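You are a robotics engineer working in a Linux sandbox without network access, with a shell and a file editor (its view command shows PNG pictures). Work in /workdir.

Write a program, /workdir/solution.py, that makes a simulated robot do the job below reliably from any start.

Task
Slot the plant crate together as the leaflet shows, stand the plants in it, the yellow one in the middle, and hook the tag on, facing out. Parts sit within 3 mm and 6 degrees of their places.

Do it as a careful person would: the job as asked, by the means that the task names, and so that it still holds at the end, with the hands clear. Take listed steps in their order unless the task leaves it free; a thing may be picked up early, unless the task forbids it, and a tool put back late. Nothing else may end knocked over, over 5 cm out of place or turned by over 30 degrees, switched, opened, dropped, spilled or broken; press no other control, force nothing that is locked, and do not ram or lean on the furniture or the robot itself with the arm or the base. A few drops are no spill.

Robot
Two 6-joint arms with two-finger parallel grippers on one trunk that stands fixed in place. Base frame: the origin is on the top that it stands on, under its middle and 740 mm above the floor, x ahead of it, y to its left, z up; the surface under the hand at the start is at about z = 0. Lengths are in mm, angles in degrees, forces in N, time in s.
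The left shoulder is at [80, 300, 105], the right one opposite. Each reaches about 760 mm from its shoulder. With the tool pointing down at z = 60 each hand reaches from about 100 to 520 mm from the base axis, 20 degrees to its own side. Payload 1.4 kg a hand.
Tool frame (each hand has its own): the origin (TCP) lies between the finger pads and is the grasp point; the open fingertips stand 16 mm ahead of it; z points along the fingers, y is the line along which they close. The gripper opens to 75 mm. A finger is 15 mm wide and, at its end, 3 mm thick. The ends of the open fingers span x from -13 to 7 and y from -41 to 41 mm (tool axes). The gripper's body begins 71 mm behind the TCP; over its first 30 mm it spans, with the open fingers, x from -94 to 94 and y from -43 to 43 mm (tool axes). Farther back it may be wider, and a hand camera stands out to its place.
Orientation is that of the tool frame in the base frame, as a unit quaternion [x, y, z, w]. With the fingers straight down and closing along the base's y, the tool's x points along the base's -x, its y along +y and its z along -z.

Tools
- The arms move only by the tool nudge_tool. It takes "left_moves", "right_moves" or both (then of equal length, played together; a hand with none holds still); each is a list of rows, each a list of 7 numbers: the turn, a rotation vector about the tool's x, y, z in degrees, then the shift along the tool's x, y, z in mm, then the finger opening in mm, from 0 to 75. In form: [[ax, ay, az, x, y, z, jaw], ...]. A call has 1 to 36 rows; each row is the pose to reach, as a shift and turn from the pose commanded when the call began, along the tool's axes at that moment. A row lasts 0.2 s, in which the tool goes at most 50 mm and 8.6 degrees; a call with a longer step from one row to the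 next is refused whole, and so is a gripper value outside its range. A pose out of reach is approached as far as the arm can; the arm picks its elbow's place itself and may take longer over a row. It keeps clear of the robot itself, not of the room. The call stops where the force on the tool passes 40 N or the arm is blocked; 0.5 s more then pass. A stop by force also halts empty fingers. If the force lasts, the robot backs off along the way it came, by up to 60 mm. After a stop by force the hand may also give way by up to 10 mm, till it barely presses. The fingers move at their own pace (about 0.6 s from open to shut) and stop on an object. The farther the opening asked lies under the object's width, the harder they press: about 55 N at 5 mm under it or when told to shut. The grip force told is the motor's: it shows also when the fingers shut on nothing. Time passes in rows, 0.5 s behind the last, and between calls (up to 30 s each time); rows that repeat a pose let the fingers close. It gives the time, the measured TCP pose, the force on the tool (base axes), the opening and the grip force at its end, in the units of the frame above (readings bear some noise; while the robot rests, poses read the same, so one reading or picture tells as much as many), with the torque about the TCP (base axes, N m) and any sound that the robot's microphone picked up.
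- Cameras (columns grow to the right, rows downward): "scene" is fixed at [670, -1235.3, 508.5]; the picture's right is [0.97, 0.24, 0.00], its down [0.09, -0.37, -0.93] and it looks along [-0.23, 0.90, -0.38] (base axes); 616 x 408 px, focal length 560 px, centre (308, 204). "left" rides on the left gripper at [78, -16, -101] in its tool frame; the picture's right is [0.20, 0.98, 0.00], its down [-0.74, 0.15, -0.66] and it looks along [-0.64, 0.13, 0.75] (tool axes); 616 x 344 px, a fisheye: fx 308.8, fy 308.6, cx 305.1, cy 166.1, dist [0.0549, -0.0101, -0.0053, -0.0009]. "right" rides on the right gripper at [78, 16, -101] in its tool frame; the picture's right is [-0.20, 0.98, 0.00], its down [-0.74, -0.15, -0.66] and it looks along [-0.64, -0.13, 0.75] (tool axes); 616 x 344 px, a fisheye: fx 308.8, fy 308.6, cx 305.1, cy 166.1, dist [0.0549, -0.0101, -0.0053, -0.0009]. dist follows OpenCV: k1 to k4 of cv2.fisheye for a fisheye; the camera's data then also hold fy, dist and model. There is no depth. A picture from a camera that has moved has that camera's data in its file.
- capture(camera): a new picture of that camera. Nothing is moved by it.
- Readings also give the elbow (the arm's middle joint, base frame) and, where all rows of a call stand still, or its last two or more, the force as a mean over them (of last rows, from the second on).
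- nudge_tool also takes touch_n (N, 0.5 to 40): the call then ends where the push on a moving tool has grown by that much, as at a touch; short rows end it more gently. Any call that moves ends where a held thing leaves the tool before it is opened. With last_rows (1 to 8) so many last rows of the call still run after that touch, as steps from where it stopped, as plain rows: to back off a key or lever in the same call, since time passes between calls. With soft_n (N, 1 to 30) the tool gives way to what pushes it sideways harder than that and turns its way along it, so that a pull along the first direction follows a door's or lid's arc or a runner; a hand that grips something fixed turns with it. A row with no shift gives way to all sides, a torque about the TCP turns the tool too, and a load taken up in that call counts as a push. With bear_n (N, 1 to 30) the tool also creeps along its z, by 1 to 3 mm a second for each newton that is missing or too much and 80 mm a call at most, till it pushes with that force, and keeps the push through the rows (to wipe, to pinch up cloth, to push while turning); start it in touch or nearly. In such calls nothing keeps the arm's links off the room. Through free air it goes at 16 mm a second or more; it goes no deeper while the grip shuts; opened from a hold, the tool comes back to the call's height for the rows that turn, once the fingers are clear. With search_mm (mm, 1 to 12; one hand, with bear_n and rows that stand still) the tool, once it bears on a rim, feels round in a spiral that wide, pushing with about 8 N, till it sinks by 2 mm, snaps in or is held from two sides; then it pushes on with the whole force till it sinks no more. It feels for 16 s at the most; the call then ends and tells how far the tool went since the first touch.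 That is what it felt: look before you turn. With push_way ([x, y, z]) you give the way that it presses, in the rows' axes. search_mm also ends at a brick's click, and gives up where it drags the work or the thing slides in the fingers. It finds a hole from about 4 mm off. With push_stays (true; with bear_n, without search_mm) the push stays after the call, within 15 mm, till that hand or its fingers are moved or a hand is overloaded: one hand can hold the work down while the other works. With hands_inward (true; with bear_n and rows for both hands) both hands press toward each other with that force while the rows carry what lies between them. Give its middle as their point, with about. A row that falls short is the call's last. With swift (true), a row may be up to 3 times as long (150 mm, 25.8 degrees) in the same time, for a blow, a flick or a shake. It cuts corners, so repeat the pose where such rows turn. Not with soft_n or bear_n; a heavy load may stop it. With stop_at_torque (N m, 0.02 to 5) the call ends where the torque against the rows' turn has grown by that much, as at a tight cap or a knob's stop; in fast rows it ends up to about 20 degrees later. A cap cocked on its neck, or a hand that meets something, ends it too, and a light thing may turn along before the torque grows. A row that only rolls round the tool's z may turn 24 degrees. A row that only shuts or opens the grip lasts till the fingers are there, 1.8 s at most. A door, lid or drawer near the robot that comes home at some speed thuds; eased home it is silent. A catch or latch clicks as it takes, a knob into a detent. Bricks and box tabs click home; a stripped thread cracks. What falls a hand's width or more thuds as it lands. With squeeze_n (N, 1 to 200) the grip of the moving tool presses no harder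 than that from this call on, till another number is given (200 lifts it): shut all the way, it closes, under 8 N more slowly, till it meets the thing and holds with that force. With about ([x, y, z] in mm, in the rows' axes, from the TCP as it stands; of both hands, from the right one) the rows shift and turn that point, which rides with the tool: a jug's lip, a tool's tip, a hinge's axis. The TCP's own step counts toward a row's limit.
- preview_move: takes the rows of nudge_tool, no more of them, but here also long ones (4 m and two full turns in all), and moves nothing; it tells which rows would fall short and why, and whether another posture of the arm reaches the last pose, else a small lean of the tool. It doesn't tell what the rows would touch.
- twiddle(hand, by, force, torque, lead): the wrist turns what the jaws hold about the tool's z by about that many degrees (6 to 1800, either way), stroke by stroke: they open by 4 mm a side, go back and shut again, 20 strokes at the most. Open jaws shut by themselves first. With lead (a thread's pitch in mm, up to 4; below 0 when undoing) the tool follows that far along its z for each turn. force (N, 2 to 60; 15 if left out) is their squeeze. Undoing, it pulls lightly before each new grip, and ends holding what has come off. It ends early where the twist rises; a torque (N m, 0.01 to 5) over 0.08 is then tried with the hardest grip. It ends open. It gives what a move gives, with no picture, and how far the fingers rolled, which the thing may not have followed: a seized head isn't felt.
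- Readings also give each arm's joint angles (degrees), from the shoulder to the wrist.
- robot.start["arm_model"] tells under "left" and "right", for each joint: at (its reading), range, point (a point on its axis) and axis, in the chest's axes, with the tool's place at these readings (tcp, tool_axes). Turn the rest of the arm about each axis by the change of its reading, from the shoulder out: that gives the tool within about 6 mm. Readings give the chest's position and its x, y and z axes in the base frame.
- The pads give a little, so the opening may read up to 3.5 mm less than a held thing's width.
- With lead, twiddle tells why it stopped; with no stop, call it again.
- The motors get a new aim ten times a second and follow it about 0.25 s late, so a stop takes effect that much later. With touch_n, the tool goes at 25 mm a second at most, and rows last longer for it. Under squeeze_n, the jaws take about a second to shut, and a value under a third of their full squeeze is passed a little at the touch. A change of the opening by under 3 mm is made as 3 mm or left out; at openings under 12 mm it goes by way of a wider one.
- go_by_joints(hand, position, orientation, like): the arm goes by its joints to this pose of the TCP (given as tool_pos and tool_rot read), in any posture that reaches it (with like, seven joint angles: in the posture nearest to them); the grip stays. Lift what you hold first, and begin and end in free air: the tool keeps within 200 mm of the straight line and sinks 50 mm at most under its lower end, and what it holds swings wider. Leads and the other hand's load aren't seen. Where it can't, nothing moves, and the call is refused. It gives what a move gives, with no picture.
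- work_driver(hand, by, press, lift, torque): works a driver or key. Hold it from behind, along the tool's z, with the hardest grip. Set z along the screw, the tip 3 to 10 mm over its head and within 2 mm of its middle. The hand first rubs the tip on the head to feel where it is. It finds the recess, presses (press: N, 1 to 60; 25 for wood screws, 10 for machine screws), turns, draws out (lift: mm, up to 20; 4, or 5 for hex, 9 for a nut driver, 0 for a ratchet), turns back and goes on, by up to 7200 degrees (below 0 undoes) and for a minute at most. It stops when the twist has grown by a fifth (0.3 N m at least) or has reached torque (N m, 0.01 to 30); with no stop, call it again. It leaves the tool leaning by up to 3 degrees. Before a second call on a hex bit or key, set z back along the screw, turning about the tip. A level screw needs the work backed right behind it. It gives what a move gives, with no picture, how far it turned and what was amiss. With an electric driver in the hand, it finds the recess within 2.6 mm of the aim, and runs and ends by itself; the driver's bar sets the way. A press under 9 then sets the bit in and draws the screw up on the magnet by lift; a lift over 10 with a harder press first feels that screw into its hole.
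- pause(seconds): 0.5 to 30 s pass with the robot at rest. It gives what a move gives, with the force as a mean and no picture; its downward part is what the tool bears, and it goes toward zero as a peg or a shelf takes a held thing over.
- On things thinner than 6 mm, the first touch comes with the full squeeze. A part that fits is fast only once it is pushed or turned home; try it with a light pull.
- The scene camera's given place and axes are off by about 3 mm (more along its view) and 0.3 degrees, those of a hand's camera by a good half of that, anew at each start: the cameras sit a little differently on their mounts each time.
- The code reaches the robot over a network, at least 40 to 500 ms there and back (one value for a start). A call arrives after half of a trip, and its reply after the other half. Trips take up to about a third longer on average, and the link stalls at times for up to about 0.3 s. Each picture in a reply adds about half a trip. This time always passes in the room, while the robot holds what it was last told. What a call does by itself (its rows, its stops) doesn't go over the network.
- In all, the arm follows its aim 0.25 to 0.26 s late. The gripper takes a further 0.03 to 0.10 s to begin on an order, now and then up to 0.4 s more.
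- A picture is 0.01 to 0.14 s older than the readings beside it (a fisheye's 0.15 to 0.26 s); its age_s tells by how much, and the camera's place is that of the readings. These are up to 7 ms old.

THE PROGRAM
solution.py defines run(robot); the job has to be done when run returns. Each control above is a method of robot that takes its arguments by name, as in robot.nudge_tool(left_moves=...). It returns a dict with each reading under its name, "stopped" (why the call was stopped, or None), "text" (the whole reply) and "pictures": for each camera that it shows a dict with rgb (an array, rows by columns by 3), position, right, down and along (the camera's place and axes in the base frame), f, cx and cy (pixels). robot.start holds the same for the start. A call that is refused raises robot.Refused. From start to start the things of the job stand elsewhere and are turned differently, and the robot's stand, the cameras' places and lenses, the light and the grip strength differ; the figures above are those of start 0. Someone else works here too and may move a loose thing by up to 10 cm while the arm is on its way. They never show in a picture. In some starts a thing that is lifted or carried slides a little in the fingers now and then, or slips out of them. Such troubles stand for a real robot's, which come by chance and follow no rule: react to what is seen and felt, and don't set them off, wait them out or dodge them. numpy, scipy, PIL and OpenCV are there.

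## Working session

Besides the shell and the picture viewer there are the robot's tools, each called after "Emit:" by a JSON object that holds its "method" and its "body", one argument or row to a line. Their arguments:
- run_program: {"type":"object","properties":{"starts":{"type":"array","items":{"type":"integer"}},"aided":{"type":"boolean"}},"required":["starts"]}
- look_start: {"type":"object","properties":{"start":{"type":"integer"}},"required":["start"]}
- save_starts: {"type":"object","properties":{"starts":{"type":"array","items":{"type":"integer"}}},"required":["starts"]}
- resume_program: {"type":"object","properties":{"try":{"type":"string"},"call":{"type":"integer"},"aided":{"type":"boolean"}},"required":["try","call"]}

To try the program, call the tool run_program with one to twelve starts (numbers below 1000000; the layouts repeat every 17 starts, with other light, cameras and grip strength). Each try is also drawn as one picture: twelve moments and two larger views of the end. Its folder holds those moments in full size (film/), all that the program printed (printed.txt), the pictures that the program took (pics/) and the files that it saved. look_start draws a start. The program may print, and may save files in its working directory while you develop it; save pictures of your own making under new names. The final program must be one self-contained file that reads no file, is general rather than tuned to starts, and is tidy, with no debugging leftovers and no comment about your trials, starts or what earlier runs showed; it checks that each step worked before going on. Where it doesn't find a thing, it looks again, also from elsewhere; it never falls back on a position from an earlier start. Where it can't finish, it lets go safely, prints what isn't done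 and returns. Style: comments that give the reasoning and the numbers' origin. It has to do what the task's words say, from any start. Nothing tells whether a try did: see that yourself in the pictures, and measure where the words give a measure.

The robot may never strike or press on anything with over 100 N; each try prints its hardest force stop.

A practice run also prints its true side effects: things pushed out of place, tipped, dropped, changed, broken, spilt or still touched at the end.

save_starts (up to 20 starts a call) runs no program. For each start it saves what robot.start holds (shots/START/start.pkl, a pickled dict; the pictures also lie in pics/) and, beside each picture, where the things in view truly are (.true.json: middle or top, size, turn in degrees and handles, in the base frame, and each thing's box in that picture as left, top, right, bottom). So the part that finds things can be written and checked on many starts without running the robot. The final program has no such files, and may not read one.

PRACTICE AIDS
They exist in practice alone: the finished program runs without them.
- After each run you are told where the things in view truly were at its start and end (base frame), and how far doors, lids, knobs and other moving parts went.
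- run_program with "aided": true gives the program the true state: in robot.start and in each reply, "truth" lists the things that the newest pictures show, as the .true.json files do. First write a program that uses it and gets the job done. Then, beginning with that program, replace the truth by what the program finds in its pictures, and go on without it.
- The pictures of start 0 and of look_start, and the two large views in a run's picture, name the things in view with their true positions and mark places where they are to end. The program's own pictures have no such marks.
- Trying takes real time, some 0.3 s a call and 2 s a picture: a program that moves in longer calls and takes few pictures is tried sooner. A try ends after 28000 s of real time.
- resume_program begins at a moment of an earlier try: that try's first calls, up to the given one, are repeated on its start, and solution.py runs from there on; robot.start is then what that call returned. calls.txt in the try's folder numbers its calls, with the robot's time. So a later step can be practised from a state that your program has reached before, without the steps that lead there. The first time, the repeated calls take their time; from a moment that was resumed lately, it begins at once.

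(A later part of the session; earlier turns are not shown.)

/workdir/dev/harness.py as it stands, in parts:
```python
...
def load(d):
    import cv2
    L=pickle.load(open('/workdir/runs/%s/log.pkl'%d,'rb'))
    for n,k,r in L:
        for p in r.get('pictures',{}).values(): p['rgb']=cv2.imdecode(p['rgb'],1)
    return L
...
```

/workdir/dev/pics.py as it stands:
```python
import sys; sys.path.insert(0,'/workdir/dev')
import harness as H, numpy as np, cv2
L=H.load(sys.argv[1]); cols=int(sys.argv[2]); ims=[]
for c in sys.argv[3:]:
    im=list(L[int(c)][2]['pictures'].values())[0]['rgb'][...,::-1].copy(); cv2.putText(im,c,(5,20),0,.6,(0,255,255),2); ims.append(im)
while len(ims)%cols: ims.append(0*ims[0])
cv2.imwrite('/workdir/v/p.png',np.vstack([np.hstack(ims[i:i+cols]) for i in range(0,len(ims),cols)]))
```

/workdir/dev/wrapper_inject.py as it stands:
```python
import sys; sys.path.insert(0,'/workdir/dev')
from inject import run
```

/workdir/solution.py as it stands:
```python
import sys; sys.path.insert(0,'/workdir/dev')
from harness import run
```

Emit:
{"method": "run_program", "body": {
  "starts": [41,42,43,44,45,46,47,10]
}}

```text
start 41: the program ran to its end; ended at 960 s after 453 calls; force stops 0; side effects: none; picture: runs/028_start41/film.png
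truly, at the start (base frame, mm): crate floor middle [465.0, -273.0, 10.0], turned -54.0 degrees; grooved corner post middle [109.0, -107.0, 44.0], turned -44.0 degrees; grooved corner post middle [147.0, -143.0, 44.0], turned 46.0 degrees; grooved corner post middle [184.0, -179.0, 44.0], turned 46.0 degrees; grooved corner post middle [222.0, -215.0, 44.0], turned -44.0 degrees; long slat middle [324.0, 6.0, 33.0], turned -44.0 degrees; long slat middle [283.0, -38.0, 33.0], turned -44.0 degrees; end slat middle [186.0, -55.0, 33.0], turned -44.0 degrees; end slat middle [269.0, -136.0, 33.0], turned -44.0 degrees; pink dwarf dianthus middle [620.0, -456.0, 54.0], turned 56.0 degrees; yellow dwarf dianthus middle [731.0, -506.0, 54.0], turned 126.0 degrees; pink dwarf dianthus middle [717.0, -400.0, 54.0], turned -164.0 degrees; chalk tag middle [620.0, -564.0, 34.0], turned -34.0 degrees; crate timber board middle [241.0, -81.0, 10.0], turned -44.0 degrees; plant crate leaflet middle [585.0, -13.0, 133.0], turned -50.0 degrees; crate plant board middle [675.0, -481.0, 24.0], turned -34.0 degrees
truly, at the end (base frame, mm): crate floor middle [465.0, -273.0, 10.0], turned -54.0 degrees; grooved corner post middle [567.0, -337.0, 44.0], turned 125.0 degrees; grooved corner post middle [436.0, -155.0, 44.0], turned -144.0 degrees; grooved corner post middle [495.0, -389.0, 44.0], turned 36.0 degrees; grooved corner post middle [363.0, -208.0, 44.0], turned -54.0 degrees; long slat middle [503.0, -244.0, 45.0], turned 126.0 degrees; long slat middle [426.0, -299.0, 45.0], turned 126.0 degrees; end slat middle [532.0, -365.0, 45.0], turned -144.0 degrees; end slat middle [397.0, -179.0, 45.0], turned 36.0 degrees; pink dwarf dianthus middle [426.0, -218.0, 54.0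], turned 47.0 degrees; yellow dwarf dianthus middle [464.0, -272.0, 54.0], turned 178.0 degrees; pink dwarf dianthus middle [502.0, -326.0, 54.0], turned 172.0 degrees; chalk tag middle [427.0, -299.0, 56.0], turned -54.0 degrees; plant crate leaflet middle [585.0, -13.0, 133.0], turned -50.0 degrees; crate timber board middle [241.0, -81.0, 10.0], turned -44.0 degrees; crate plant board middle [675.0, -481.0, 24.0], turned -34.0 degrees
The crate is built, planted and tagged.

start 42: the program ran to its end; ended at 876 s after 452 calls; force stops 0; side effects: none; picture: runs/028_start42/film.png
truly, at the start (base frame, mm): crate floor middle [401.0, -331.0, 10.0], turned -51.0 degrees; grooved corner post middle [93.0, -103.0, 44.0], turned -37.0 degrees; grooved corner post middle [134.0, -134.0, 44.0], turned 53.0 degrees; grooved corner post middle [176.0, -166.0, 44.0], turned 53.0 degrees; grooved corner post middle [217.0, -197.0, 44.0], turned -37.0 degrees; long slat middle [293.0, 34.0, 33.0], turned -37.0 degrees; long slat middle [257.0, -14.0, 33.0], turned -37.0 degrees; end slat middle [163.0, -43.0, 33.0], turned -37.0 degrees; end slat middle [255.0, -113.0, 33.0], turned -37.0 degrees; pink dwarf dianthus middle [607.0, -461.0, 54.0], turned 33.0 degrees; yellow dwarf dianthus middle [690.0, -550.0, 54.0], turned 103.0 degrees; pink dwarf dianthus middle [718.0, -448.0, 54.0], turned 173.0 degrees; chalk tag middle [565.0, -561.0, 34.0], turned -57.0 degrees; crate timber board middle [221.0, -62.0, 10.0], turned -37.0 degrees; plant crate leaflet middle [654.0, -73.0, 133.0], turned -44.0 degrees; crate plant board middle [648.0, -506.0, 24.0], turned -57.0 degrees
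truly, at the end (base frame, mm): crate floor middle [401.0, -331.0, 10.0], turned -51.0 degrees; grooved corner post middle [507.0, -389.0, 44.0], turned 129.0 degrees; grooved corner post middle [365.0, -215.0, 44.0], turned -140.0 degrees; grooved corner post middle [437.0, -446.0, 44.0], turned 38.0 degrees; grooved corner post middle [295.0, -272.0, 44.0], turned -50.0 degrees; long slat middle [365.0, -360.0, 45.0], turned 129.0 degrees; long slat middle [438.0, -299.0, 45.0], turned 129.0 degrees; end slat middle [328.0, -242.0, 45.0], turned -142.0 degrees; end slat middle [474.0, -419.0, 45.0], turned 40.0 degrees; pink dwarf dianthus middle [359.0, -281.0, 54.0], turned 88.0 degrees; yellow dwarf dianthus middle [400.0, -331.0, 54.0], turned 173.0 degrees; pink dwarf dianthus middle [442.0, -382.0, 54.0], turned -127.0 degrees; chalk tag middle [365.0, -359.0, 56.0], turned -50.0 degrees; crate timber board middle [221.0, -62.0, 10.0], turned -37.0 degrees; crate plant board middle [648.0, -506.0, 24.0], turned -57.0 degrees
The crate is built, planted and tagged.

start 43: the program ran to its end; ended at 794 s after 435 calls; force stops 0; side effects: none; picture: runs/028_start43/film.png
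truly, at the start (base frame, mm): crate floor middle [405.0, -281.0, 10.0], turned -36.0 degrees; grooved corner post middle [82.0, -78.0, 44.0], turned -51.0 degrees; grooved corner post middle [115.0, -118.0, 44.0], turned 39.0 degrees; grooved corner post middle [148.0, -158.0, 44.0], turned 39.0 degrees; grooved corner post middle [181.0, -199.0, 44.0], turned -51.0 degrees; long slat middle [310.0, 8.0, 33.0], turned -51.0 degrees; long slat middle [263.0, -31.0, 33.0], turned -51.0 degrees; end slat middle [164.0, -36.0, 33.0], turned -51.0 degrees; end slat middle [238.0, -126.0, 33.0], turned -51.0 degrees; pink dwarf dianthus middle [611.0, -458.0, 54.0], turned 61.0 degrees; yellow dwarf dianthus middle [725.0, -500.0, 54.0], turned 131.0 degrees; pink dwarf dianthus middle [703.0, -396.0, 54.0], turned -159.0 degrees; chalk tag middle [619.0, -566.0, 34.0], turned -29.0 degrees; crate timber board middle [217.0, -69.0, 10.0], turned -51.0 degrees; crate plant board middle [668.0, -479.0, 24.0], turned -29.0 degrees; plant crate leaflet middle [670.0, -59.0, 133.0], turned -46.0 degrees
truly, at the end (base frame, mm): crate floor middle [405.0, -281.0, 10.0], turned -36.0 degrees; grooved corner post middle [522.0, -311.0, 44.0], turned 144.0 degrees; grooved corner post middle [469.0, -384.0, 44.0], turned 52.0 degrees; grooved corner post middle [288.0, -251.0, 44.0], turned -35.0 degrees; grooved corner post middle [341.0, -179.0, 44.0], turned -126.0 degrees; long slat middle [377.0, -319.0, 45.0], turned 144.0 degrees; long slat middle [433.0, -243.0, 45.0], turned 144.0 degrees; end slat middle [498.0, -348.0, 45.0], turned -126.0 degrees; end slat middle [313.0, -214.0, 45.0], turned 54.0 degrees; pink dwarf dianthus middle [351.0, -244.0, 54.0],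 turned 141.0 degrees; yellow dwarf dianthus middle [405.0, -282.0, 54.0], turned -161.0 degrees; pink dwarf dianthus middle [458.0, -321.0, 54.0], turned -137.0 degrees; chalk tag middle [377.0, -318.0, 56.0], turned -36.0 degrees; crate timber board middle [218.0, -68.0, 10.0], turned -50.0 degrees; crate plant board middle [668.0, -479.0, 24.0], turned -29.0 degrees
Trying again: a part has slipped
The crate is built, planted and tagged.

start 44: the program ran to its end; ended at 752 s after 435 calls; force stops 0; side effects: none; picture: runs/028_start44/film.png
truly, at the start (base frame, mm): crate floor middle [416.0, -321.0, 10.0], turned -48.0 degrees; grooved corner post middle [87.0, -78.0, 44.0], turned -51.0 degrees; grooved corner post middle [119.0, -119.0, 44.0], turned 39.0 degrees; grooved corner post middle [152.0, -160.0, 44.0], turned 39.0 degrees; grooved corner post middle [184.0, -200.0, 44.0], turned -51.0 degrees; long slat middle [315.0, 4.0, 33.0], turned -51.0 degrees; long slat middle [268.0, -33.0, 33.0], turned -51.0 degrees; end slat middle [170.0, -38.0, 33.0], turned -51.0 degrees; end slat middle [242.0, -129.0, 33.0], turned -51.0 degrees; pink dwarf dianthus middle [619.0, -459.0, 54.0], turned 44.0 degrees; yellow dwarf dianthus middle [717.0, -531.0, 54.0], turned 114.0 degrees; pink dwarf dianthus middle [726.0, -425.0, 54.0], turned -176.0 degrees; chalk tag middle [596.0, -564.0, 34.0], turned -46.0 degrees; crate timber board middle [221.0, -71.0, 10.0], turned -51.0 degrees; plant crate leaflet middle [616.0, -27.0, 133.0], turned -48.0 degrees; crate plant board middle [668.0, -495.0, 24.0], turned -46.0 degrees
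truly, at the end (base frame, mm): crate floor middle [416.0, -321.0, 10.0], turned -48.0 degrees; grooved corner post middle [524.0, -374.0, 44.0], turned 133.0 degrees; grooved corner post middle [374.0, -207.0, 44.0], turned -137.0 degrees; grooved corner post middle [458.0, -434.0, 44.0], turned 41.0 degrees; grooved corner post middle [307.0, -268.0, 44.0], turned -47.0 degrees; long slat middle [381.0, -352.0, 45.0], turned 132.0 degrees; long slat middle [452.0, -289.0, 45.0], turned 132.0 degrees; end slat middle [493.0, -406.0, 45.0], turned -137.0 degrees; end slat middle [339.0, -236.0, 45.0], turned 42.0 degrees; pink dwarf dianthus middle [372.0, -275.0, 54.0], turned 101.0 degrees; yellow dwarf dianthus middle [417.0, -322.0, 54.0], turned 171.0 degrees; pink dwarf dianthus middle [460.0, -371.0, 54.0], turned -119.0 degrees; chalk tag middle [382.0, -351.0, 56.0], turned -48.0 degrees; plant crate leaflet middle [616.0, -27.0, 133.0], turned -48.0 degrees; crate timber board middle [222.0, -71.0, 10.0], turned -51.0 degrees; crate plant board middle [667.0, -495.0, 24.0], turned -46.0 degrees
The crate is built, planted and tagged.

start 45: the program ran to its end; ended at 730 s after 406 calls; force stops 0; side effects: none; picture: runs/028_start45/film.png
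truly, at the start (base frame, mm): crate floor middle [375.0, -339.0, 10.0], turned -54.0 degrees; grooved corner post middle [100.0, -90.0, 44.0], turned -48.0 degrees; grooved corner post middle [135.0, -129.0, 44.0], turned 42.0 degrees; grooved corner post middle [169.0, -168.0, 44.0], turned 42.0 degrees; grooved corner post middle [204.0, -207.0, 44.0], turned -48.0 degrees; long slat middle [324.0, 5.0, 33.0], turned -48.0 degrees; long slat middle [279.0, -35.0, 33.0], turned -48.0 degrees; end slat middle [180.0, -45.0, 33.0], turned -48.0 degrees; end slat middle [258.0, -132.0, 33.0], turned -48.0 degrees; pink dwarf dianthus middle [622.0, -436.0, 54.0], turned 35.0 degrees; yellow dwarf dianthus middle [707.0, -524.0, 54.0], turned 105.0 degrees; pink dwarf dianthus middle [733.0, -421.0, 54.0], turned 175.0 degrees; chalk tag middle [582.0, -537.0, 34.0], turned -55.0 degrees; plant crate leaflet middle [594.0, -8.0, 133.0], turned -49.0 degrees; crate timber board middle [234.0, -75.0, 10.0], turned -48.0 degrees
truly, at the end (base frame, mm): crate floor middle [375.0, -339.0, 10.0], turned -54.0 degrees; grooved corner post middle [477.0, -403.0, 44.0], turned 124.0 degrees; grooved corner post middle [345.0, -222.0, 44.0], turned -144.0 degrees; grooved corner post middle [273.0, -275.0, 44.0], turned -54.0 degrees; grooved corner post middle [404.0, -456.0, 44.0], turned 37.0 degrees; long slat middle [337.0, -367.0, 45.0], turned 126.0 degrees; long slat middle [413.0, -310.0, 45.0], turned 126.0 degrees; end slat middle [442.0, -432.0, 45.0], turned -144.0 degrees; end slat middle [307.0, -247.0, 45.0], turned 37.0 degrees; pink dwarf dianthus middle [335.0, -286.0, 54.0], turned 85.0 degrees; yellow dwarf dianthus middle [376.0, -339.0, 54.0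], turned 170.0 degrees; pink dwarf dianthus middle [415.0, -393.0, 54.0], turned -164.0 degrees; chalk tag middle [338.0, -366.0, 56.0], turned -54.0 degrees; plant crate leaflet middle [594.0, -8.0, 133.0], turned -49.0 degrees; crate timber board middle [234.0, -76.0, 10.0], turned -48.0 degrees; crate plant board middle [665.0, -480.0, 24.0], turned -56.0 degrees
The crate is built, planted and tagged.

start 46: the program ran to its end; ended at 757 s after 402 calls; force stops 0; side effects: none; picture: runs/028_start46/film.png
truly, at the start (base frame, mm): crate floor middle [384.0, -322.0, 10.0], turned -62.0 degrees; grooved corner post middle [81.0, -77.0, 44.0], turned -51.0 degrees; grooved corner post middle [114.0, -118.0, 44.0], turned 39.0 degrees; grooved corner post middle [146.0, -158.0, 44.0], turned 39.0 degrees; grooved corner post middle [179.0, -199.0, 44.0], turned -51.0 degrees; long slat middle [310.0, 6.0, 33.0], turned -51.0 degrees; long slat middle [263.0, -32.0, 33.0], turned -51.0 degrees; end slat middle [164.0, -36.0, 33.0], turned -51.0 degrees; end slat middle [237.0, -127.0, 33.0], turned -51.0 degrees; pink dwarf dianthus middle [608.0, -453.0, 54.0], turned 52.0 degrees; yellow dwarf dianthus middle [714.0, -511.0, 54.0], turned 122.0 degrees; pink dwarf dianthus middle [709.0, -405.0, 54.0], turned -168.0 degrees; chalk tag middle [599.0, -560.0, 34.0], turned -38.0 degrees; crate timber board middle [216.0, -69.0, 10.0], turned -51.0 degrees; plant crate leaflet middle [584.0, -16.0, 133.0], turned -44.0 degrees; crate plant board middle [661.0, -482.0, 24.0], turned -38.0 degrees
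truly, at the end (base frame, mm): crate floor middle [384.0, -322.0, 10.0], turned -62.0 degrees; grooved corner post middle [477.0, -398.0, 44.0], turned 118.0 degrees; grooved corner post middle [371.0, -201.0, 44.0], turned -151.0 degrees; grooved corner post middle [398.0, -441.0, 44.0], turned 28.0 degrees; grooved corner post middle [291.0, -244.0, 44.0], turned -61.0 degrees; long slat middle [342.0, -344.0, 45.0], turned 118.0 degrees; long slat middle [426.0, -298.0, 45.0], turned 118.0 degrees; end slat middle [329.0, -220.0, 45.0], turned -152.0 degrees; end slat middle [438.0, -422.0, 45.0], turned -152.0 degrees; pink dwarf dianthus middle [352.0, -264.0, 54.0], turned 111.0 degrees; yellow dwarf dianthus middle [383.0, -321.0, 54.0], turned 165.0 degrees; pink dwarf dianthus middle [415.0, -379.0, 54.0], turned -170.0 degrees; chalk tag middle [342.0, -342.0, 56.0], turned -62.0 degrees; plant crate leaflet middle [584.0, -16.0, 133.0], turned -44.0 degrees; crate timber board middle [216.0, -69.0, 10.0], turned -51.0 degrees; crate plant board middle [661.0, -481.0, 24.0], turned -38.0 degrees
The crate is built, planted and tagged.

start 47: the program ran to its end; ended at 911 s after 437 calls; force stops 0; side effects: none; picture: runs/028_start47/film.png
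truly, at the start (base frame, mm): crate floor middle [407.0, -230.0, 10.0], turned -45.0 degrees; grooved corner post middle [119.0, -37.0, 44.0], turned -45.0 degrees; grooved corner post middle [155.0, -74.0, 44.0], turned 45.0 degrees; grooved corner post middle [192.0, -111.0, 44.0], turned 45.0 degrees; grooved corner post middle [229.0, -147.0, 44.0], turned -45.0 degrees; long slat middle [336.0, 70.0, 33.0], turned -45.0 degrees; long slat middle [294.0, 28.0, 33.0], turned -45.0 degrees; end slat middle [196.0, 12.0, 33.0], turned -45.0 degrees; end slat middle [278.0, -70.0, 33.0], turned -45.0 degrees; pink dwarf dianthus middle [600.0, -382.0, 54.0], turned 30.0 degrees; yellow dwarf dianthus middle [677.0, -476.0, 54.0], turned 100.0 degrees; pink dwarf dianthus middle [711.0, -375.0, 54.0], turned 170.0 degrees; chalk tag middle [552.0, -479.0, 34.0], turned -60.0 degrees; plant crate leaflet middle [558.0, 86.0, 133.0], turned -38.0 degrees; crate plant board middle [638.0, -429.0, 24.0], turned -60.0 degrees; crate timber board middle [252.0, -14.0, 10.0], turned -45.0 degrees
truly, at the end (base frame, mm): crate floor middle [407.0, -230.0, 10.0], turned -45.0 degrees; grooved corner post middle [518.0, -277.0, 44.0], turned 133.0 degrees; grooved corner post middle [296.0, -182.0, 44.0], turned -45.0 degrees; grooved corner post middle [360.0, -119.0, 44.0], turned -135.0 degrees; grooved corner post middle [454.0, -341.0, 44.0], turned 45.0 degrees; long slat middle [374.0, -264.0, 45.0], turned 135.0 degrees; long slat middle [441.0, -196.0, 45.0], turned 135.0 degrees; end slat middle [326.0, -149.0, 45.0], turned -135.0 degrees; end slat middle [487.0, -311.0, 45.0], turned 46.0 degrees; pink dwarf dianthus middle [360.0, -184.0, 54.0], turned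 108.0 degrees; yellow dwarf dianthus middle [407.0, -229.0, 54.0], turned 116.0 degrees; pink dwarf dianthus middle [452.0, -277.0, 54.0], turned -175.0 degrees; chalk tag middle [373.0, -262.0, 56.0], turned -45.0 degrees; plant crate leaflet middle [558.0, 86.0, 133.0], turned -38.0 degrees; crate timber board middle [251.0, -15.0, 10.0], turned -45.0 degrees; crate plant board middle [638.0, -429.0, 24.0], turned -60.0 degrees
The crate is built, planted and tagged.

start 10: the program ran to its end; ended at 286 s after 173 calls; force stops 0; side effects: none; picture: runs/028_start10/film.png
truly, at the start (base frame, mm): crate floor middle [416.0, -321.0, 10.0], turned -48.0 degrees; grooved corner post middle [87.0, -78.0, 44.0], turned -51.0 degrees; grooved corner post middle [119.0, -119.0, 44.0], turned 39.0 degrees; grooved corner post middle [152.0, -160.0, 44.0], turned 39.0 degrees; grooved corner post middle [184.0, -200.0, 44.0], turned -51.0 degrees; long slat middle [315.0, 4.0, 33.0], turned -51.0 degrees; long slat middle [268.0, -33.0, 33.0], turned -51.0 degrees; end slat middle [170.0, -38.0, 33.0], turned -51.0 degrees; end slat middle [242.0, -129.0, 33.0], turned -51.0 degrees; pink dwarf dianthus middle [619.0, -459.0, 54.0], turned 44.0 degrees; yellow dwarf dianthus middle [717.0, -531.0, 54.0], turned 114.0 degrees; pink dwarf dianthus middle [726.0, -425.0, 54.0], turned -176.0 degrees; chalk tag middle [596.0, -564.0, 34.0], turned -46.0 degrees; crate timber board middle [221.0, -71.0, 10.0], turned -51.0 degrees; plant crate leaflet middle [616.0, -27.0, 133.0], turned -48.0 degrees; crate plant board middle [668.0, -495.0, 24.0], turned -46.0 degrees
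truly, at the end (base frame, mm): crate floor middle [416.0, -321.0, 10.0], turned -48.0 degrees; grooved corner post middle [524.0, -374.0, 44.0], turned 133.0 degrees; grooved corner post middle [374.0, -208.0, 44.0], turned -138.0 degrees; grooved corner post middle [458.0, -434.0, 44.0], turned 43.0 degrees; grooved corner post middle [307.0, -268.0, 44.0], turned -48.0 degrees; long slat middle [315.0, 4.0, 33.0], turned -51.0 degrees; long slat middle [244.0, -50.0, 18.0], turned -52.0 degrees; end slat middle [169.0, -38.0, 33.0], turned -51.0 degrees; end slat middle [242.0, -129.0, 33.0], turned -51.0 degrees; pink dwarf dianthus middle [619.0, -459.0, 54.0], turned 44.0 degrees; yellow dwarf dianthus middle [717.0, -531.0, 54.0], turned 114.0 degrees; pink dwarf dianthus middle [726.0, -425.0, 54.0], turned -176.0 degrees; chalk tag middle [596.0, -564.0, 34.0], turned -46.0 degrees; plant crate leaflet middle [616.0, -27.0, 133.0], turned -48.0 degrees; crate timber board middle [221.0, -71.0, 10.0], turned -51.0 degrees; crate plant board middle [668.0, -495.0, 24.0], turned -46.0 degrees
Trying again: a part has slipped
Stopped: a long slat has fallen where it cannot be taken by its faces.  Not done: long slat, long slat, end slat, end slat, plant, plant, plant, tag.
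```

```bash
cd /workdir && tail -32 runs/028_start10/detail.txt | cut -c1-200; echo; grep -n -B14 -A14 "SAY Trying" runs/028_start43/detail.txt | cut -c1-180; cat dev/show.py; python dev/show.py 028_start10 160 173
```

```text
[143]   see crate floor n516 0.94 d3 [ 425.1 -319.   -47.7] off [ 0.  -0.7 -0.2 -1.9 -1.1 -0.2] 
[143] INSERT post [112.  45.] turn 0
[145]   held n103 0.92 d0 [-1.3  0.   0.5  0.1 -0.1 -0. ] mount [-0.4  0.1 -0.7] w 23.4 
[145]   see crate floor n265 0.97 d1 [ 425.5 -319.   -47.8] off [ 0.1 -0.4 -0.1 -2.  -1.3 -0.1] 
[145]  ERR [0.95, -4.22, 0.84, 81.99] F [-5.0, -0.2, -2.7]
[147]   held n101 0.91 d0 [-1.3  0.1  0.6  0.1 -0.  -0.1] mount [-0.4  0.  -0.8] w 23.4 
[147]   see crate floor n286 0.95 d1 [ 425.9 -318.9  -47.7] off [ 0.  -0.4  0.1 -2.2 -1.2 -0. ] 
[147]  ERR [-0.66, 2.1, -0.15, 17.05] F [1.2, 0.0, 1.4]
[147]   lag [ 2. -3.  3. -3. -0.  2.]
[149]   held n100 0.90 d0 [-1.3  0.1  0.6  0.1  0.  -0.1] mount [-0.4  0.1 -0.7] w 23.4 
[149]   see crate floor n276 0.95 d0 [ 426.1 -318.9  -47.7] off [ 0.  -0.4  0.1 -2.2 -1.2 -0. ] 
[149]  ERR [0.4, -0.48, 0.14, 15.59] F [0.1, 0.0, 0.0]
[149]   lag [ 2. -3.  6. -5.  1.  3.]
[151]   held n92 0.91 d0 [-1.4  0.1  0.7  0.1  0.1 -0.1] mount [-0.4  0.1 -0.7] w 23.4 
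[151]   see crate floor n276 0.94 d0 [ 426.2 -318.8  -47.6] off [ 0.  -0.4  0.1 -2.3 -1.1  0. ] 
[151]  ERR [0.39, -0.03, 0.05, 3.78] F [1.5, -0.7, 0.6]
[153]   held n92 0.91 d0 [-1.4  0.1  0.7  0.1  0.1 -0.1] mount [-0.4  0.1 -0.7] w 23.4 
[153]   see crate floor n277 0.93 d0 [ 426.3 -318.8  -47.6] off [ 0.  -0.4  0.2 -2.3 -1.1  0. ] 
[153]  ERR [0.2, -0.14, -0.02, 0.17] F [3.5, -0.4, 2.5]
[153] HOME
[157]   see crate floor n405 0.95 d0 [ 426.3 -318.7  -47.5] off [-0.  -0.4  0.1 -2.3 -1.1  0.1] 
[157]   refit post n115 0.96 d0 [ 111.9   45.2   20.2    0.    -0.1 -179.9] 
[157] TAKE long slat timber board [ 0.  60.3] heading -180 tilt 20 t 253.4 cpu 77
[160]   see timber board n594 0.92 d1 [230.2 -69.7 -51.3] off [ 0.  -0.4 -0.  -2.3 -0.4  0.1] 
[163]   see timber board n622 0.91 d0 [230.  -69.5 -51.3] off [ 0.  -0.5 -0.  -2.3 -0.3  0. ] 
[168]   held n66 0.92 d1 [-2.5  0.   4.  -0.4  0.4 -0.2] mount [-0.4  0.1 -0.8] w 5.2 
[168]  miss [ 1.4 -1.1 -2.8  0.3  0.2  0. ] w 5.2
[169] SAY Trying again: a part has slipped
[172]   see timber board n254 0.80 d0 [229.5 -70.  -51.2] off [-0.  -0.4 -0.1 -2.  -0.6 -0.1] 
[172]   refit long slat n127 0.29 d18 [ 0. 60.  8.  0.  0.  0.] FAIL False
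[172] SAY Stopped: a long slat has fallen where it cannot be taken by its faces.  Not done: long slat, long slat, end slat, end slat, plant, plant, plant, tag.
[173] end t 286.1 cpu 81

324-[316]  ERR [0.49, -0.26, -0.07, -0.9] F [1.7, -0.6, 1.4]
325-[316] HOME
326-[320]   see crate floor n647 0.91 d1 [ 400.2 -287.5  -36.4] off [-0.9 -0.5  0.8  0.7 -0.5 -3.7] 
327-[320]   refit plant n61 0.89 d0 [-65.9  -0.9   8.5   0.1  -0.3 120. ] 
328-[322]     blooms pink 0.84 True
329-[322]   see other pink plant n111 0.92 d1 [ 700.2 -399.     0. ] off [-0.7 -0.3  0.8  0.4 -0.9 -3.5] 
330-[322]   see plant board n252 0.95 d1 [ 664.9 -484.8  -29.4] off [-0.7 -0.4  0.9  0.4 -0.7 -3.8] 
331-[322]   see yellow plant n86 0.95 d1 [ 722.6 -506.    -0. ] off [-0.7 -0.3  0.9  0.4 -0.7 -3.6] 
332-[322] TAKE plant other pink plant [0. 0.] heading -15 tilt 45 t 584.4 cpu 163
333-[325]     blooms pink 0.81 True
334-[325]   see other pink plant n115 0.96 d1 [ 699.8 -400.8    0. ] off [-0.7 -0.2  0.8  0.3 -0.8 -3.5] 
335-[328]     blooms pink 0.84 True
336-[328]   see other pink plant n119 0.94 d2 [ 699.9 -401.    -0. ] off [-0.7 -0.1  0.8  0.3 -0.9 -3.3] 
337-[332]  miss [ 0.2  1.1 -0.6  0.2  0.2 -0.1] w 44.4
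338:[332] SAY Trying again: a part has slipped
339-[334]   held n114 0.96 d0 [-1.6 -0.3  1.3 -0.2 -0.2  0.2] mount [-0.  -1.1 -0.4] w 44.4 
340-[340]     blooms pink 0.83 True
341-[340]   see pink plant n98 0.91 d0 [ 687.6 -396.7    0. ] off [-0.7 -0.   0.6  0.2 -0.9 -3.4] 
342-[340]   see plant board n259 0.94 d1 [ 664.9 -485.7  -29.7] off [-0.6 -0.1  0.7  0.2 -0.8 -3.6] 
343-[340]   see yellow plant n88 0.91 d0 [ 722.6 -506.3   -0. ] off [-0.6 -0.1  0.7  0.2 -0.8 -3.6] 
344-[340] TAKE plant pink plant [0. 0.] heading 0 tilt 45 t 614.1 cpu 166
345-[343]     blooms pink 0.85 True
346-[343]   see pink plant n120 0.95 d0 [ 687.5 -396.5   -0. ] off [-0.6 -0.1  0.7  0.3 -0.9 -3.4] 
347-[346]     blooms pink 0.84 True
348-[346]   see pink plant n127 0.95 d2 [ 687.1 -396.1    0. ] off [-0.7 -0.   0.7  0.2 -0.9 -3.3] 
349-[351]   held n110 0.80 d1 [ 1.4 -0.   3.3 -0.1  0.   0.1] mount [-0.1 -1.1 -0.4] w 51.1 
350-[351]  miss [-2.5 -1.7 -2.2  0.3 -0.2 -0.1] w 51.1
351-[354]   held n100 0.91 d1 [ 1.7 -0.   3.3 -0.2  0.4  0.2] mount [-0.1 -1.1 -0.5] w 51.1 
352-[354]   see crate floor n413 0.84 d2 [ 401.3 -286.4  -36.5] off [-0.7 -0.7  0.8  0.4 -0.3 -3.3] 
import sys; sys.path.insert(0,'/workdir/dev')
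import harness as H, numpy as np
L=H.load(sys.argv[1])
for i in range(int(sys.argv[2]),min(len(L),int(sys.argv[3])+1)):
    n,k,r=L[i]
    kk={a:(len(b) if a.endswith('moves') else b) for a,b in k.items()}
    last=np.round(k['right_moves'][-1],1).tolist() if 'right_moves' in k else ''
    print(i,n,kk,last,'->',r.get('time'),r.get('right_tool_pos'),'w',r.get('right_width'),'g',r.get('right_gripper_force'),'F',r.get('right_contact_force'),r.get('stopped'))
    if len(sys.argv)>4: print(r['text'])
160 capture {'camera': 'right'}  -> None None w None g None F None None
161 nudge_tool {'right_moves': 3} [-4.3, -0.8, 1.6, 7.0, 2.8, 26.4, 30.0] -> 262.8 [317.3, -98.8, 82.3] w 30.4 g 0.1 F [-1.6, -0.2, -0.6] None
162 nudge_tool {'right_moves': 17} [0.0, 0.1, 0.0, 0.2, -1.3, 34.9, 30.0] -> 266.8 [311.0, -89.2, 49.9] w 30.4 g 0.2 F [-0.3, 0.5, 1.3] None
163 capture {'camera': 'right'}  -> None None w None g None F None None
164 nudge_tool {'right_moves': 3} [-0.1, -0.1, 0.1, -0.5, -0.2, 0.5, 30.0] -> 268.4 [310.7, -88.2, 49.5] w 30.4 g 0.1 F [-0.2, -0.6, 1.0] None
165 nudge_tool {'right_moves': 3, 'squeeze_n': 200} [-0.0, -0.0, -0.0, 0.0, 0.0, 0.0, 0.0] -> 269.8 [310.5, -88.3, 49.5] w 5.2 g 49.9 F [0.5, 0.1, 1.9] None
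166 nudge_tool {'right_moves': 3} [-0.0, -0.0, -0.0, 0.0, 0.0, 0.0, 0.0] -> 271.0 [310.5, -88.3, 49.5] w 5.2 g 50.2 F [0.6, 0.3, 1.4] None
167 nudge_tool {'right_moves': 4} [0.0, 0.0, -0.0, -7.4, 0.8, -20.7, 0.0] -> 272.4 [309.3, -89.2, 66.1] w 5.2 g 50.3 F [-0.4, -0.6, -2.3] None
168 capture {'camera': 'right'}  -> None None w None g None F None None
169 nudge_tool {'right_moves': 5} [9.4, -0.4, -3.4, -21.4, 2.1, -59.7, 0.0] -> 275.7 [310.3, -87.2, 129.9] w 0.0 g 35.3 F [0.3, 0.2, -0.5] stopped in row 5 (right hand): the held thing left the tool; the commanded pose is now the measured one
170 nudge_tool {'right_moves': 3} [0.0, 0.0, -0.0, -0.0, 0.0, 0.0, 0.0] -> 276.9 [310.3, -87.3, 130.0] w 0.0 g 35.8 F [0.5, 0.4, -0.3] None
171 nudge_tool {'right_moves': 13} [9.3, 19.9, 77.6, -47.8, 33.7, 12.8, 75.0] -> 280.1 [253.0, -69.9, 130.3] w 74.9 g 0.0 F [-2.3, -2.8, -1.2] None
172 capture {'camera': 'right'}  -> None None w None g None F None None
173 nudge_tool {'right_moves': 14} [9.2, -6.1, 80.7, 262.3, -233.7, -56.6, 75.0] -> 286.1 [268.5, -422.6, 175.9] w 74.9 g 0.0 F [2.0, -0.7, 0.5] None
```

View /workdir/runs/028_start10/film.png

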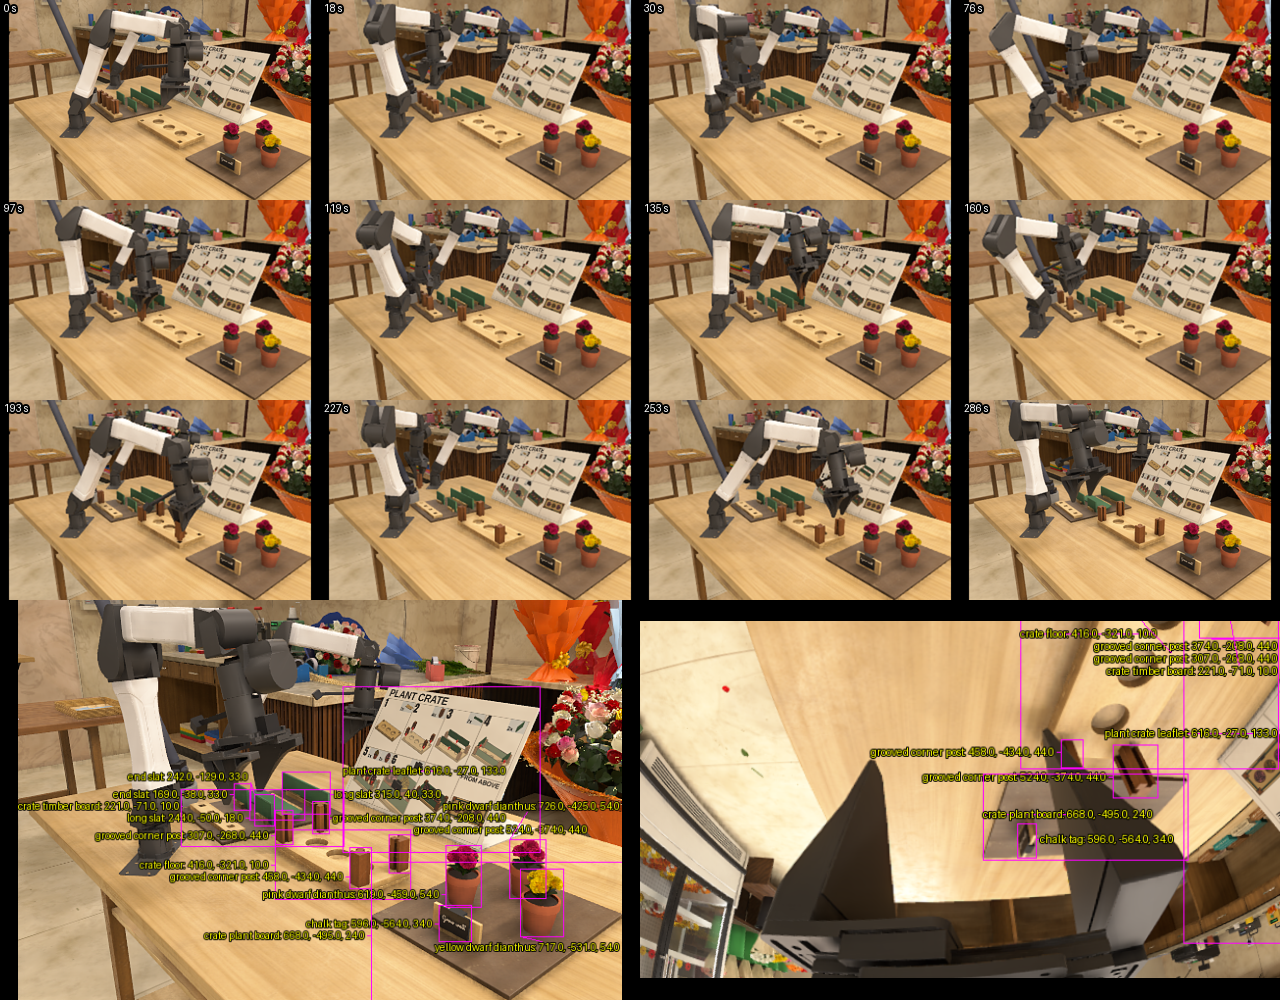

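```bash
cd /workdir && python dev/pics.py 028_start10 2 163 168 172 && python dev/show.py 028_start10 169 169 x; cat dev/slips.py; python dev/slips.py 2>&1 | tail -30
```

```text
169 nudge_tool {'right_moves': 5} [9.4, -0.4, -3.4, -21.4, 2.1, -59.7, 0.0] -> 275.7 [310.3, -87.2, 129.9] w 0.0 g 35.3 F [0.3, 0.2, -0.5] stopped in row 5 (right hand): the held thing left the tool; the commanded pose is now the measured one
time: 275.7
left_tool_pos: [397.6, 296.2, 108.2]
left_tool_rot: [0.0, 1.0, -0.004, -0.006]
left_contact_force: [-0.4, -0.4, -0.3]
left_moment: [0.0, -0.01, 0.03]
left_width: 74.9
left_gripper_force: 0.1
left_joint angles: [0.4, 25.1, 0.0, 77.8, 77.8, 89.6, 0.4]
left_elbow: [192.0, 299.0, 344.0]
right_tool_pos: [310.3, -87.2, 129.9]
right_tool_rot: [0.891, -0.416, -0.129, -0.13]
right_contact_force: [0.3, 0.2, -0.5]
right_moment: [-0.01, -0.03, -0.01]
right_width: 0.0
right_gripper_force: 35.3
right_joint angles: [37.6, 5.8, 0.0, 96.7, 70.8, 69.9, -91.2]
right_elbow: [96.8, -271.7, 368.1]
right joints allow a turn about the tool's z of: [220.0, -20.0]
chest position: [0.1, -0.1, 105.0]
chest axes: [[1.0, 0.0, 0.0], [0.0, 1.0, 0.0], [0.0, 0.0, 1.0]]
stopped in row 5 (right hand): the held thing left the tool; the commanded pose is now the measured one
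import sys,re,numpy as np
for d in sys.argv[1:]:
    prev=None; out=[]
    for l in open(d+'/detail.txt'):
        m=re.match(r'\[(\d+)\] TAKE (\w+)',l)
        if m: prev=None; kind=m[2]; first=None
        m=re.match(r'\[(\d+)\]\s+held n(\d+) ([\d.]+) d\d+ \[([^\]]*)\]',l)
        if m and 'FAIL' not in l:
            v=np.array(m[4].split(),float)
            if prev is None:
                if abs(v).max()>3: out.append('%s %s first %s'%(m[1],kind,v[[0,2,4]]))
            elif abs(v-prev).max()>1.5: out.append('%s %s %s'%(m[1],kind,np.round(v-prev,1)[[0,2,4]]))
            prev=v
        elif m and int(m[2])>25: out.append('%s %s FAIL n%s %s'%(m[1],kind,m[2],m[3]))
    print(d,'; '.join(out))
```

View /workdir/v/p.png

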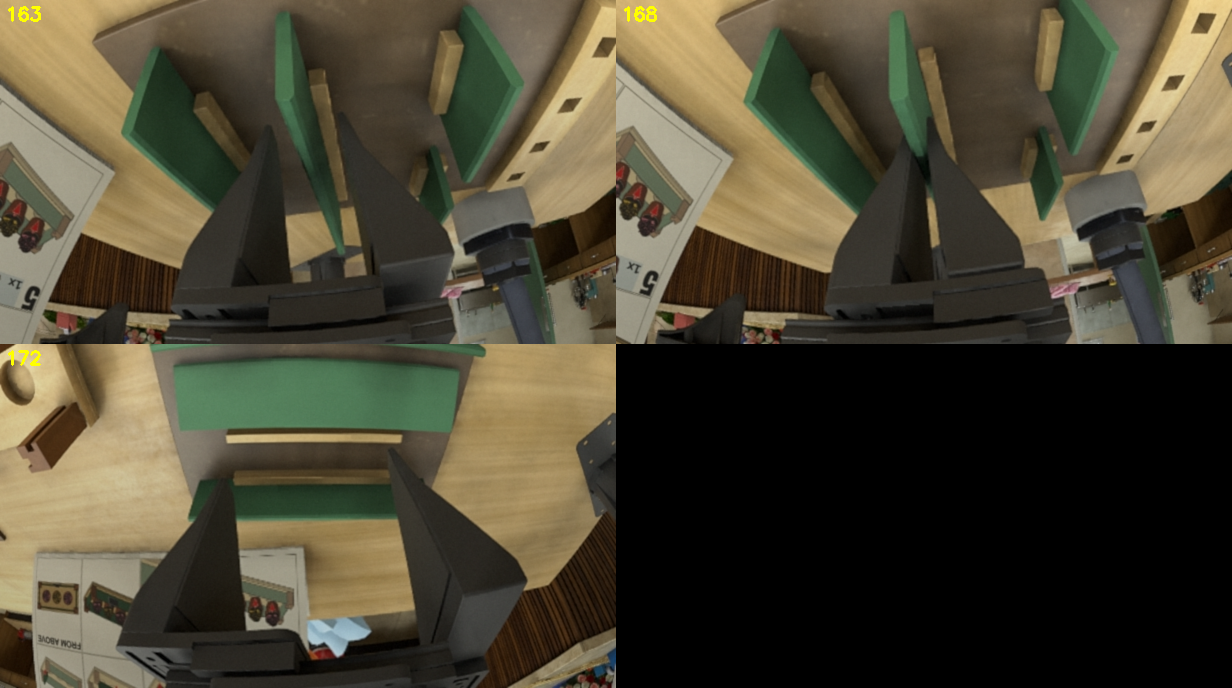

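```bash
cd /workdir && grep -E "TAKE|STAGE" runs/028_start46/detail.txt | cut -c1-110; echo '{"try":"028_start46","call":0,"parts":1,"rise":[60]}' > dev/inject.json; python - <<'E'
import pickle
print(list(pickle.load(open('/workdir/runs/028_start46/states.pkl','rb'))))
E
grep -c STAGE runs/028_*/detail.txt
```

```text
[38] TAKE post timber board [ -26. -110.] heading 180 tilt 15 t 38.0 cpu 57
[67] TAKE post timber board [  78. -110.] heading 0 tilt 5 t 123.2 cpu 62
[94] TAKE post timber board [  26.3 -109.8] heading 90 tilt 10 t 166.3 cpu 66
[123] TAKE post timber board [ -78.7 -109.7] heading -180 tilt 15 t 213.9 cpu 70
[154] TAKE long slat timber board [-0.2 60.3] heading 180 tilt 25 t 272.6 cpu 76
[183] TAKE long slat timber board [  0.1 120.4] heading 180 tilt 15 t 328.3 cpu 80
[211] TAKE end slat timber board [ 58.3 -20.2] heading -180 tilt 20 t 383.2 cpu 87
[241] TAKE end slat timber board [-58.  -19.6] heading -180 tilt 15 t 442.6 cpu 95
[273] TAKE plant pink plant [0. 0.] heading 0 tilt 30 t 508.1 cpu 114
[305] TAKE plant other pink plant [0. 0.] heading 0 tilt 50 t 569.7 cpu 121
[335] TAKE plant yellow plant [0. 0.] heading -15 tilt 56 t 626.4 cpu 128
[366] TAKE tag plant board [  0.3 -99.9] heading -1 tilt 35 t 684.6 cpu 134
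[38, 48, 67, 77, 94, 106, 123, 133, 154, 164, 183, 194, 211, 222, 241, 252, 273, 284, 305, 316, 335, 346, 366, 379, 'end']
runs/028_start10/detail.txt:0
runs/028_start41/detail.txt:1
runs/028_start42/detail.txt:1
runs/028_start43/detail.txt:0
runs/028_start44/detail.txt:1
runs/028_start45/detail.txt:0
runs/028_start46/detail.txt:0
runs/028_start47/detail.txt:1
```

```bash
cd /workdir && echo '{"try":"028_start46","call":38,"parts":1,"rise":[65,70,75,75]}' > dev/inject.json && cp dev/wrapper_inject.py solution.py
```

```text
(no output)
```

Emit:
{"method": "resume_program", "body": {
  "try": "028_start46",
  "call": 38
}}

```text
start 46: the program ran to its end; ended at 248 s after 86 calls; force stops 0; side effects: none; picture: runs/029_start46/film.png
truly, at the start (base frame, mm): crate floor middle [384.0, -322.0, 10.0], turned -62.0 degrees; grooved corner post middle [81.0, -77.0, 44.0], turned -51.0 degrees; grooved corner post middle [114.0, -118.0, 44.0], turned 39.0 degrees; grooved corner post middle [146.0, -158.0, 44.0], turned 39.0 degrees; grooved corner post middle [179.0, -199.0, 44.0], turned -51.0 degrees; long slat middle [310.0, 6.0, 33.0], turned -51.0 degrees; long slat middle [263.0, -32.0, 33.0], turned -51.0 degrees; end slat middle [164.0, -36.0, 33.0], turned -51.0 degrees; end slat middle [237.0, -127.0, 33.0], turned -51.0 degrees; pink dwarf dianthus middle [608.0, -453.0, 54.0], turned 52.0 degrees; yellow dwarf dianthus middle [714.0, -511.0, 54.0], turned 122.0 degrees; pink dwarf dianthus middle [709.0, -405.0, 54.0], turned -168.0 degrees; chalk tag middle [599.0, -560.0, 34.0], turned -38.0 degrees; crate timber board middle [216.0, -69.0, 10.0], turned -51.0 degrees; plant crate leaflet middle [584.0, -16.0,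 133.0], turned -44.0 degrees; crate plant board middle [661.0, -482.0, 24.0], turned -38.0 degrees
truly, at the end (base frame, mm): crate floor middle [384.0, -322.0, 10.0], turned -62.0 degrees; grooved corner post middle [81.0, -77.0, 44.0], turned -51.0 degrees; grooved corner post middle [98.0, -174.0, 22.0], turned -68.0 degrees; grooved corner post middle [146.0, -158.0, 44.0], turned 39.0 degrees; grooved corner post middle [179.0, -199.0, 44.0], turned -51.0 degrees; long slat middle [310.0, 6.0, 33.0], turned -51.0 degrees; long slat middle [263.0, -32.0, 33.0], turned -51.0 degrees; end slat middle [164.0, -36.0, 33.0], turned -51.0 degrees; end slat middle [237.0, -127.0, 33.0], turned -51.0 degrees; pink dwarf dianthus middle [608.0, -453.0, 54.0], turned 52.0 degrees; yellow dwarf dianthus middle [714.0, -511.0, 54.0], turned 122.0 degrees; pink dwarf dianthus middle [709.0, -405.0, 54.0], turned -168.0 degrees; chalk tag middle [599.0, -560.0, 34.0], turned -38.0 degrees; plant crate leaflet middle [584.0, -16.0, 133.0], turned -44.0 degrees; crate timber board middle [216.0, -69.0, 10.0], turned -51.0 degrees; crate plant board middle [661.0, -482.0, 24.0], turned -38.0 degrees
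Trying again: a part has slipped
Trying again: the loose part is not where it was
Trying again: a row fell short
Trying again: a row fell short
Trying again: a row fell short
Trying again: a row fell short
Trying again: a row fell short
Trying again: the loose part is not where it was
Trying again: a row fell short
Trying again: a row fell short
Trying again: a row fell short
Trying again: a row fell short
Trying again: the loose part is not where it was
Trying again: a row fell short
Stopped: too many attempts at one part
```

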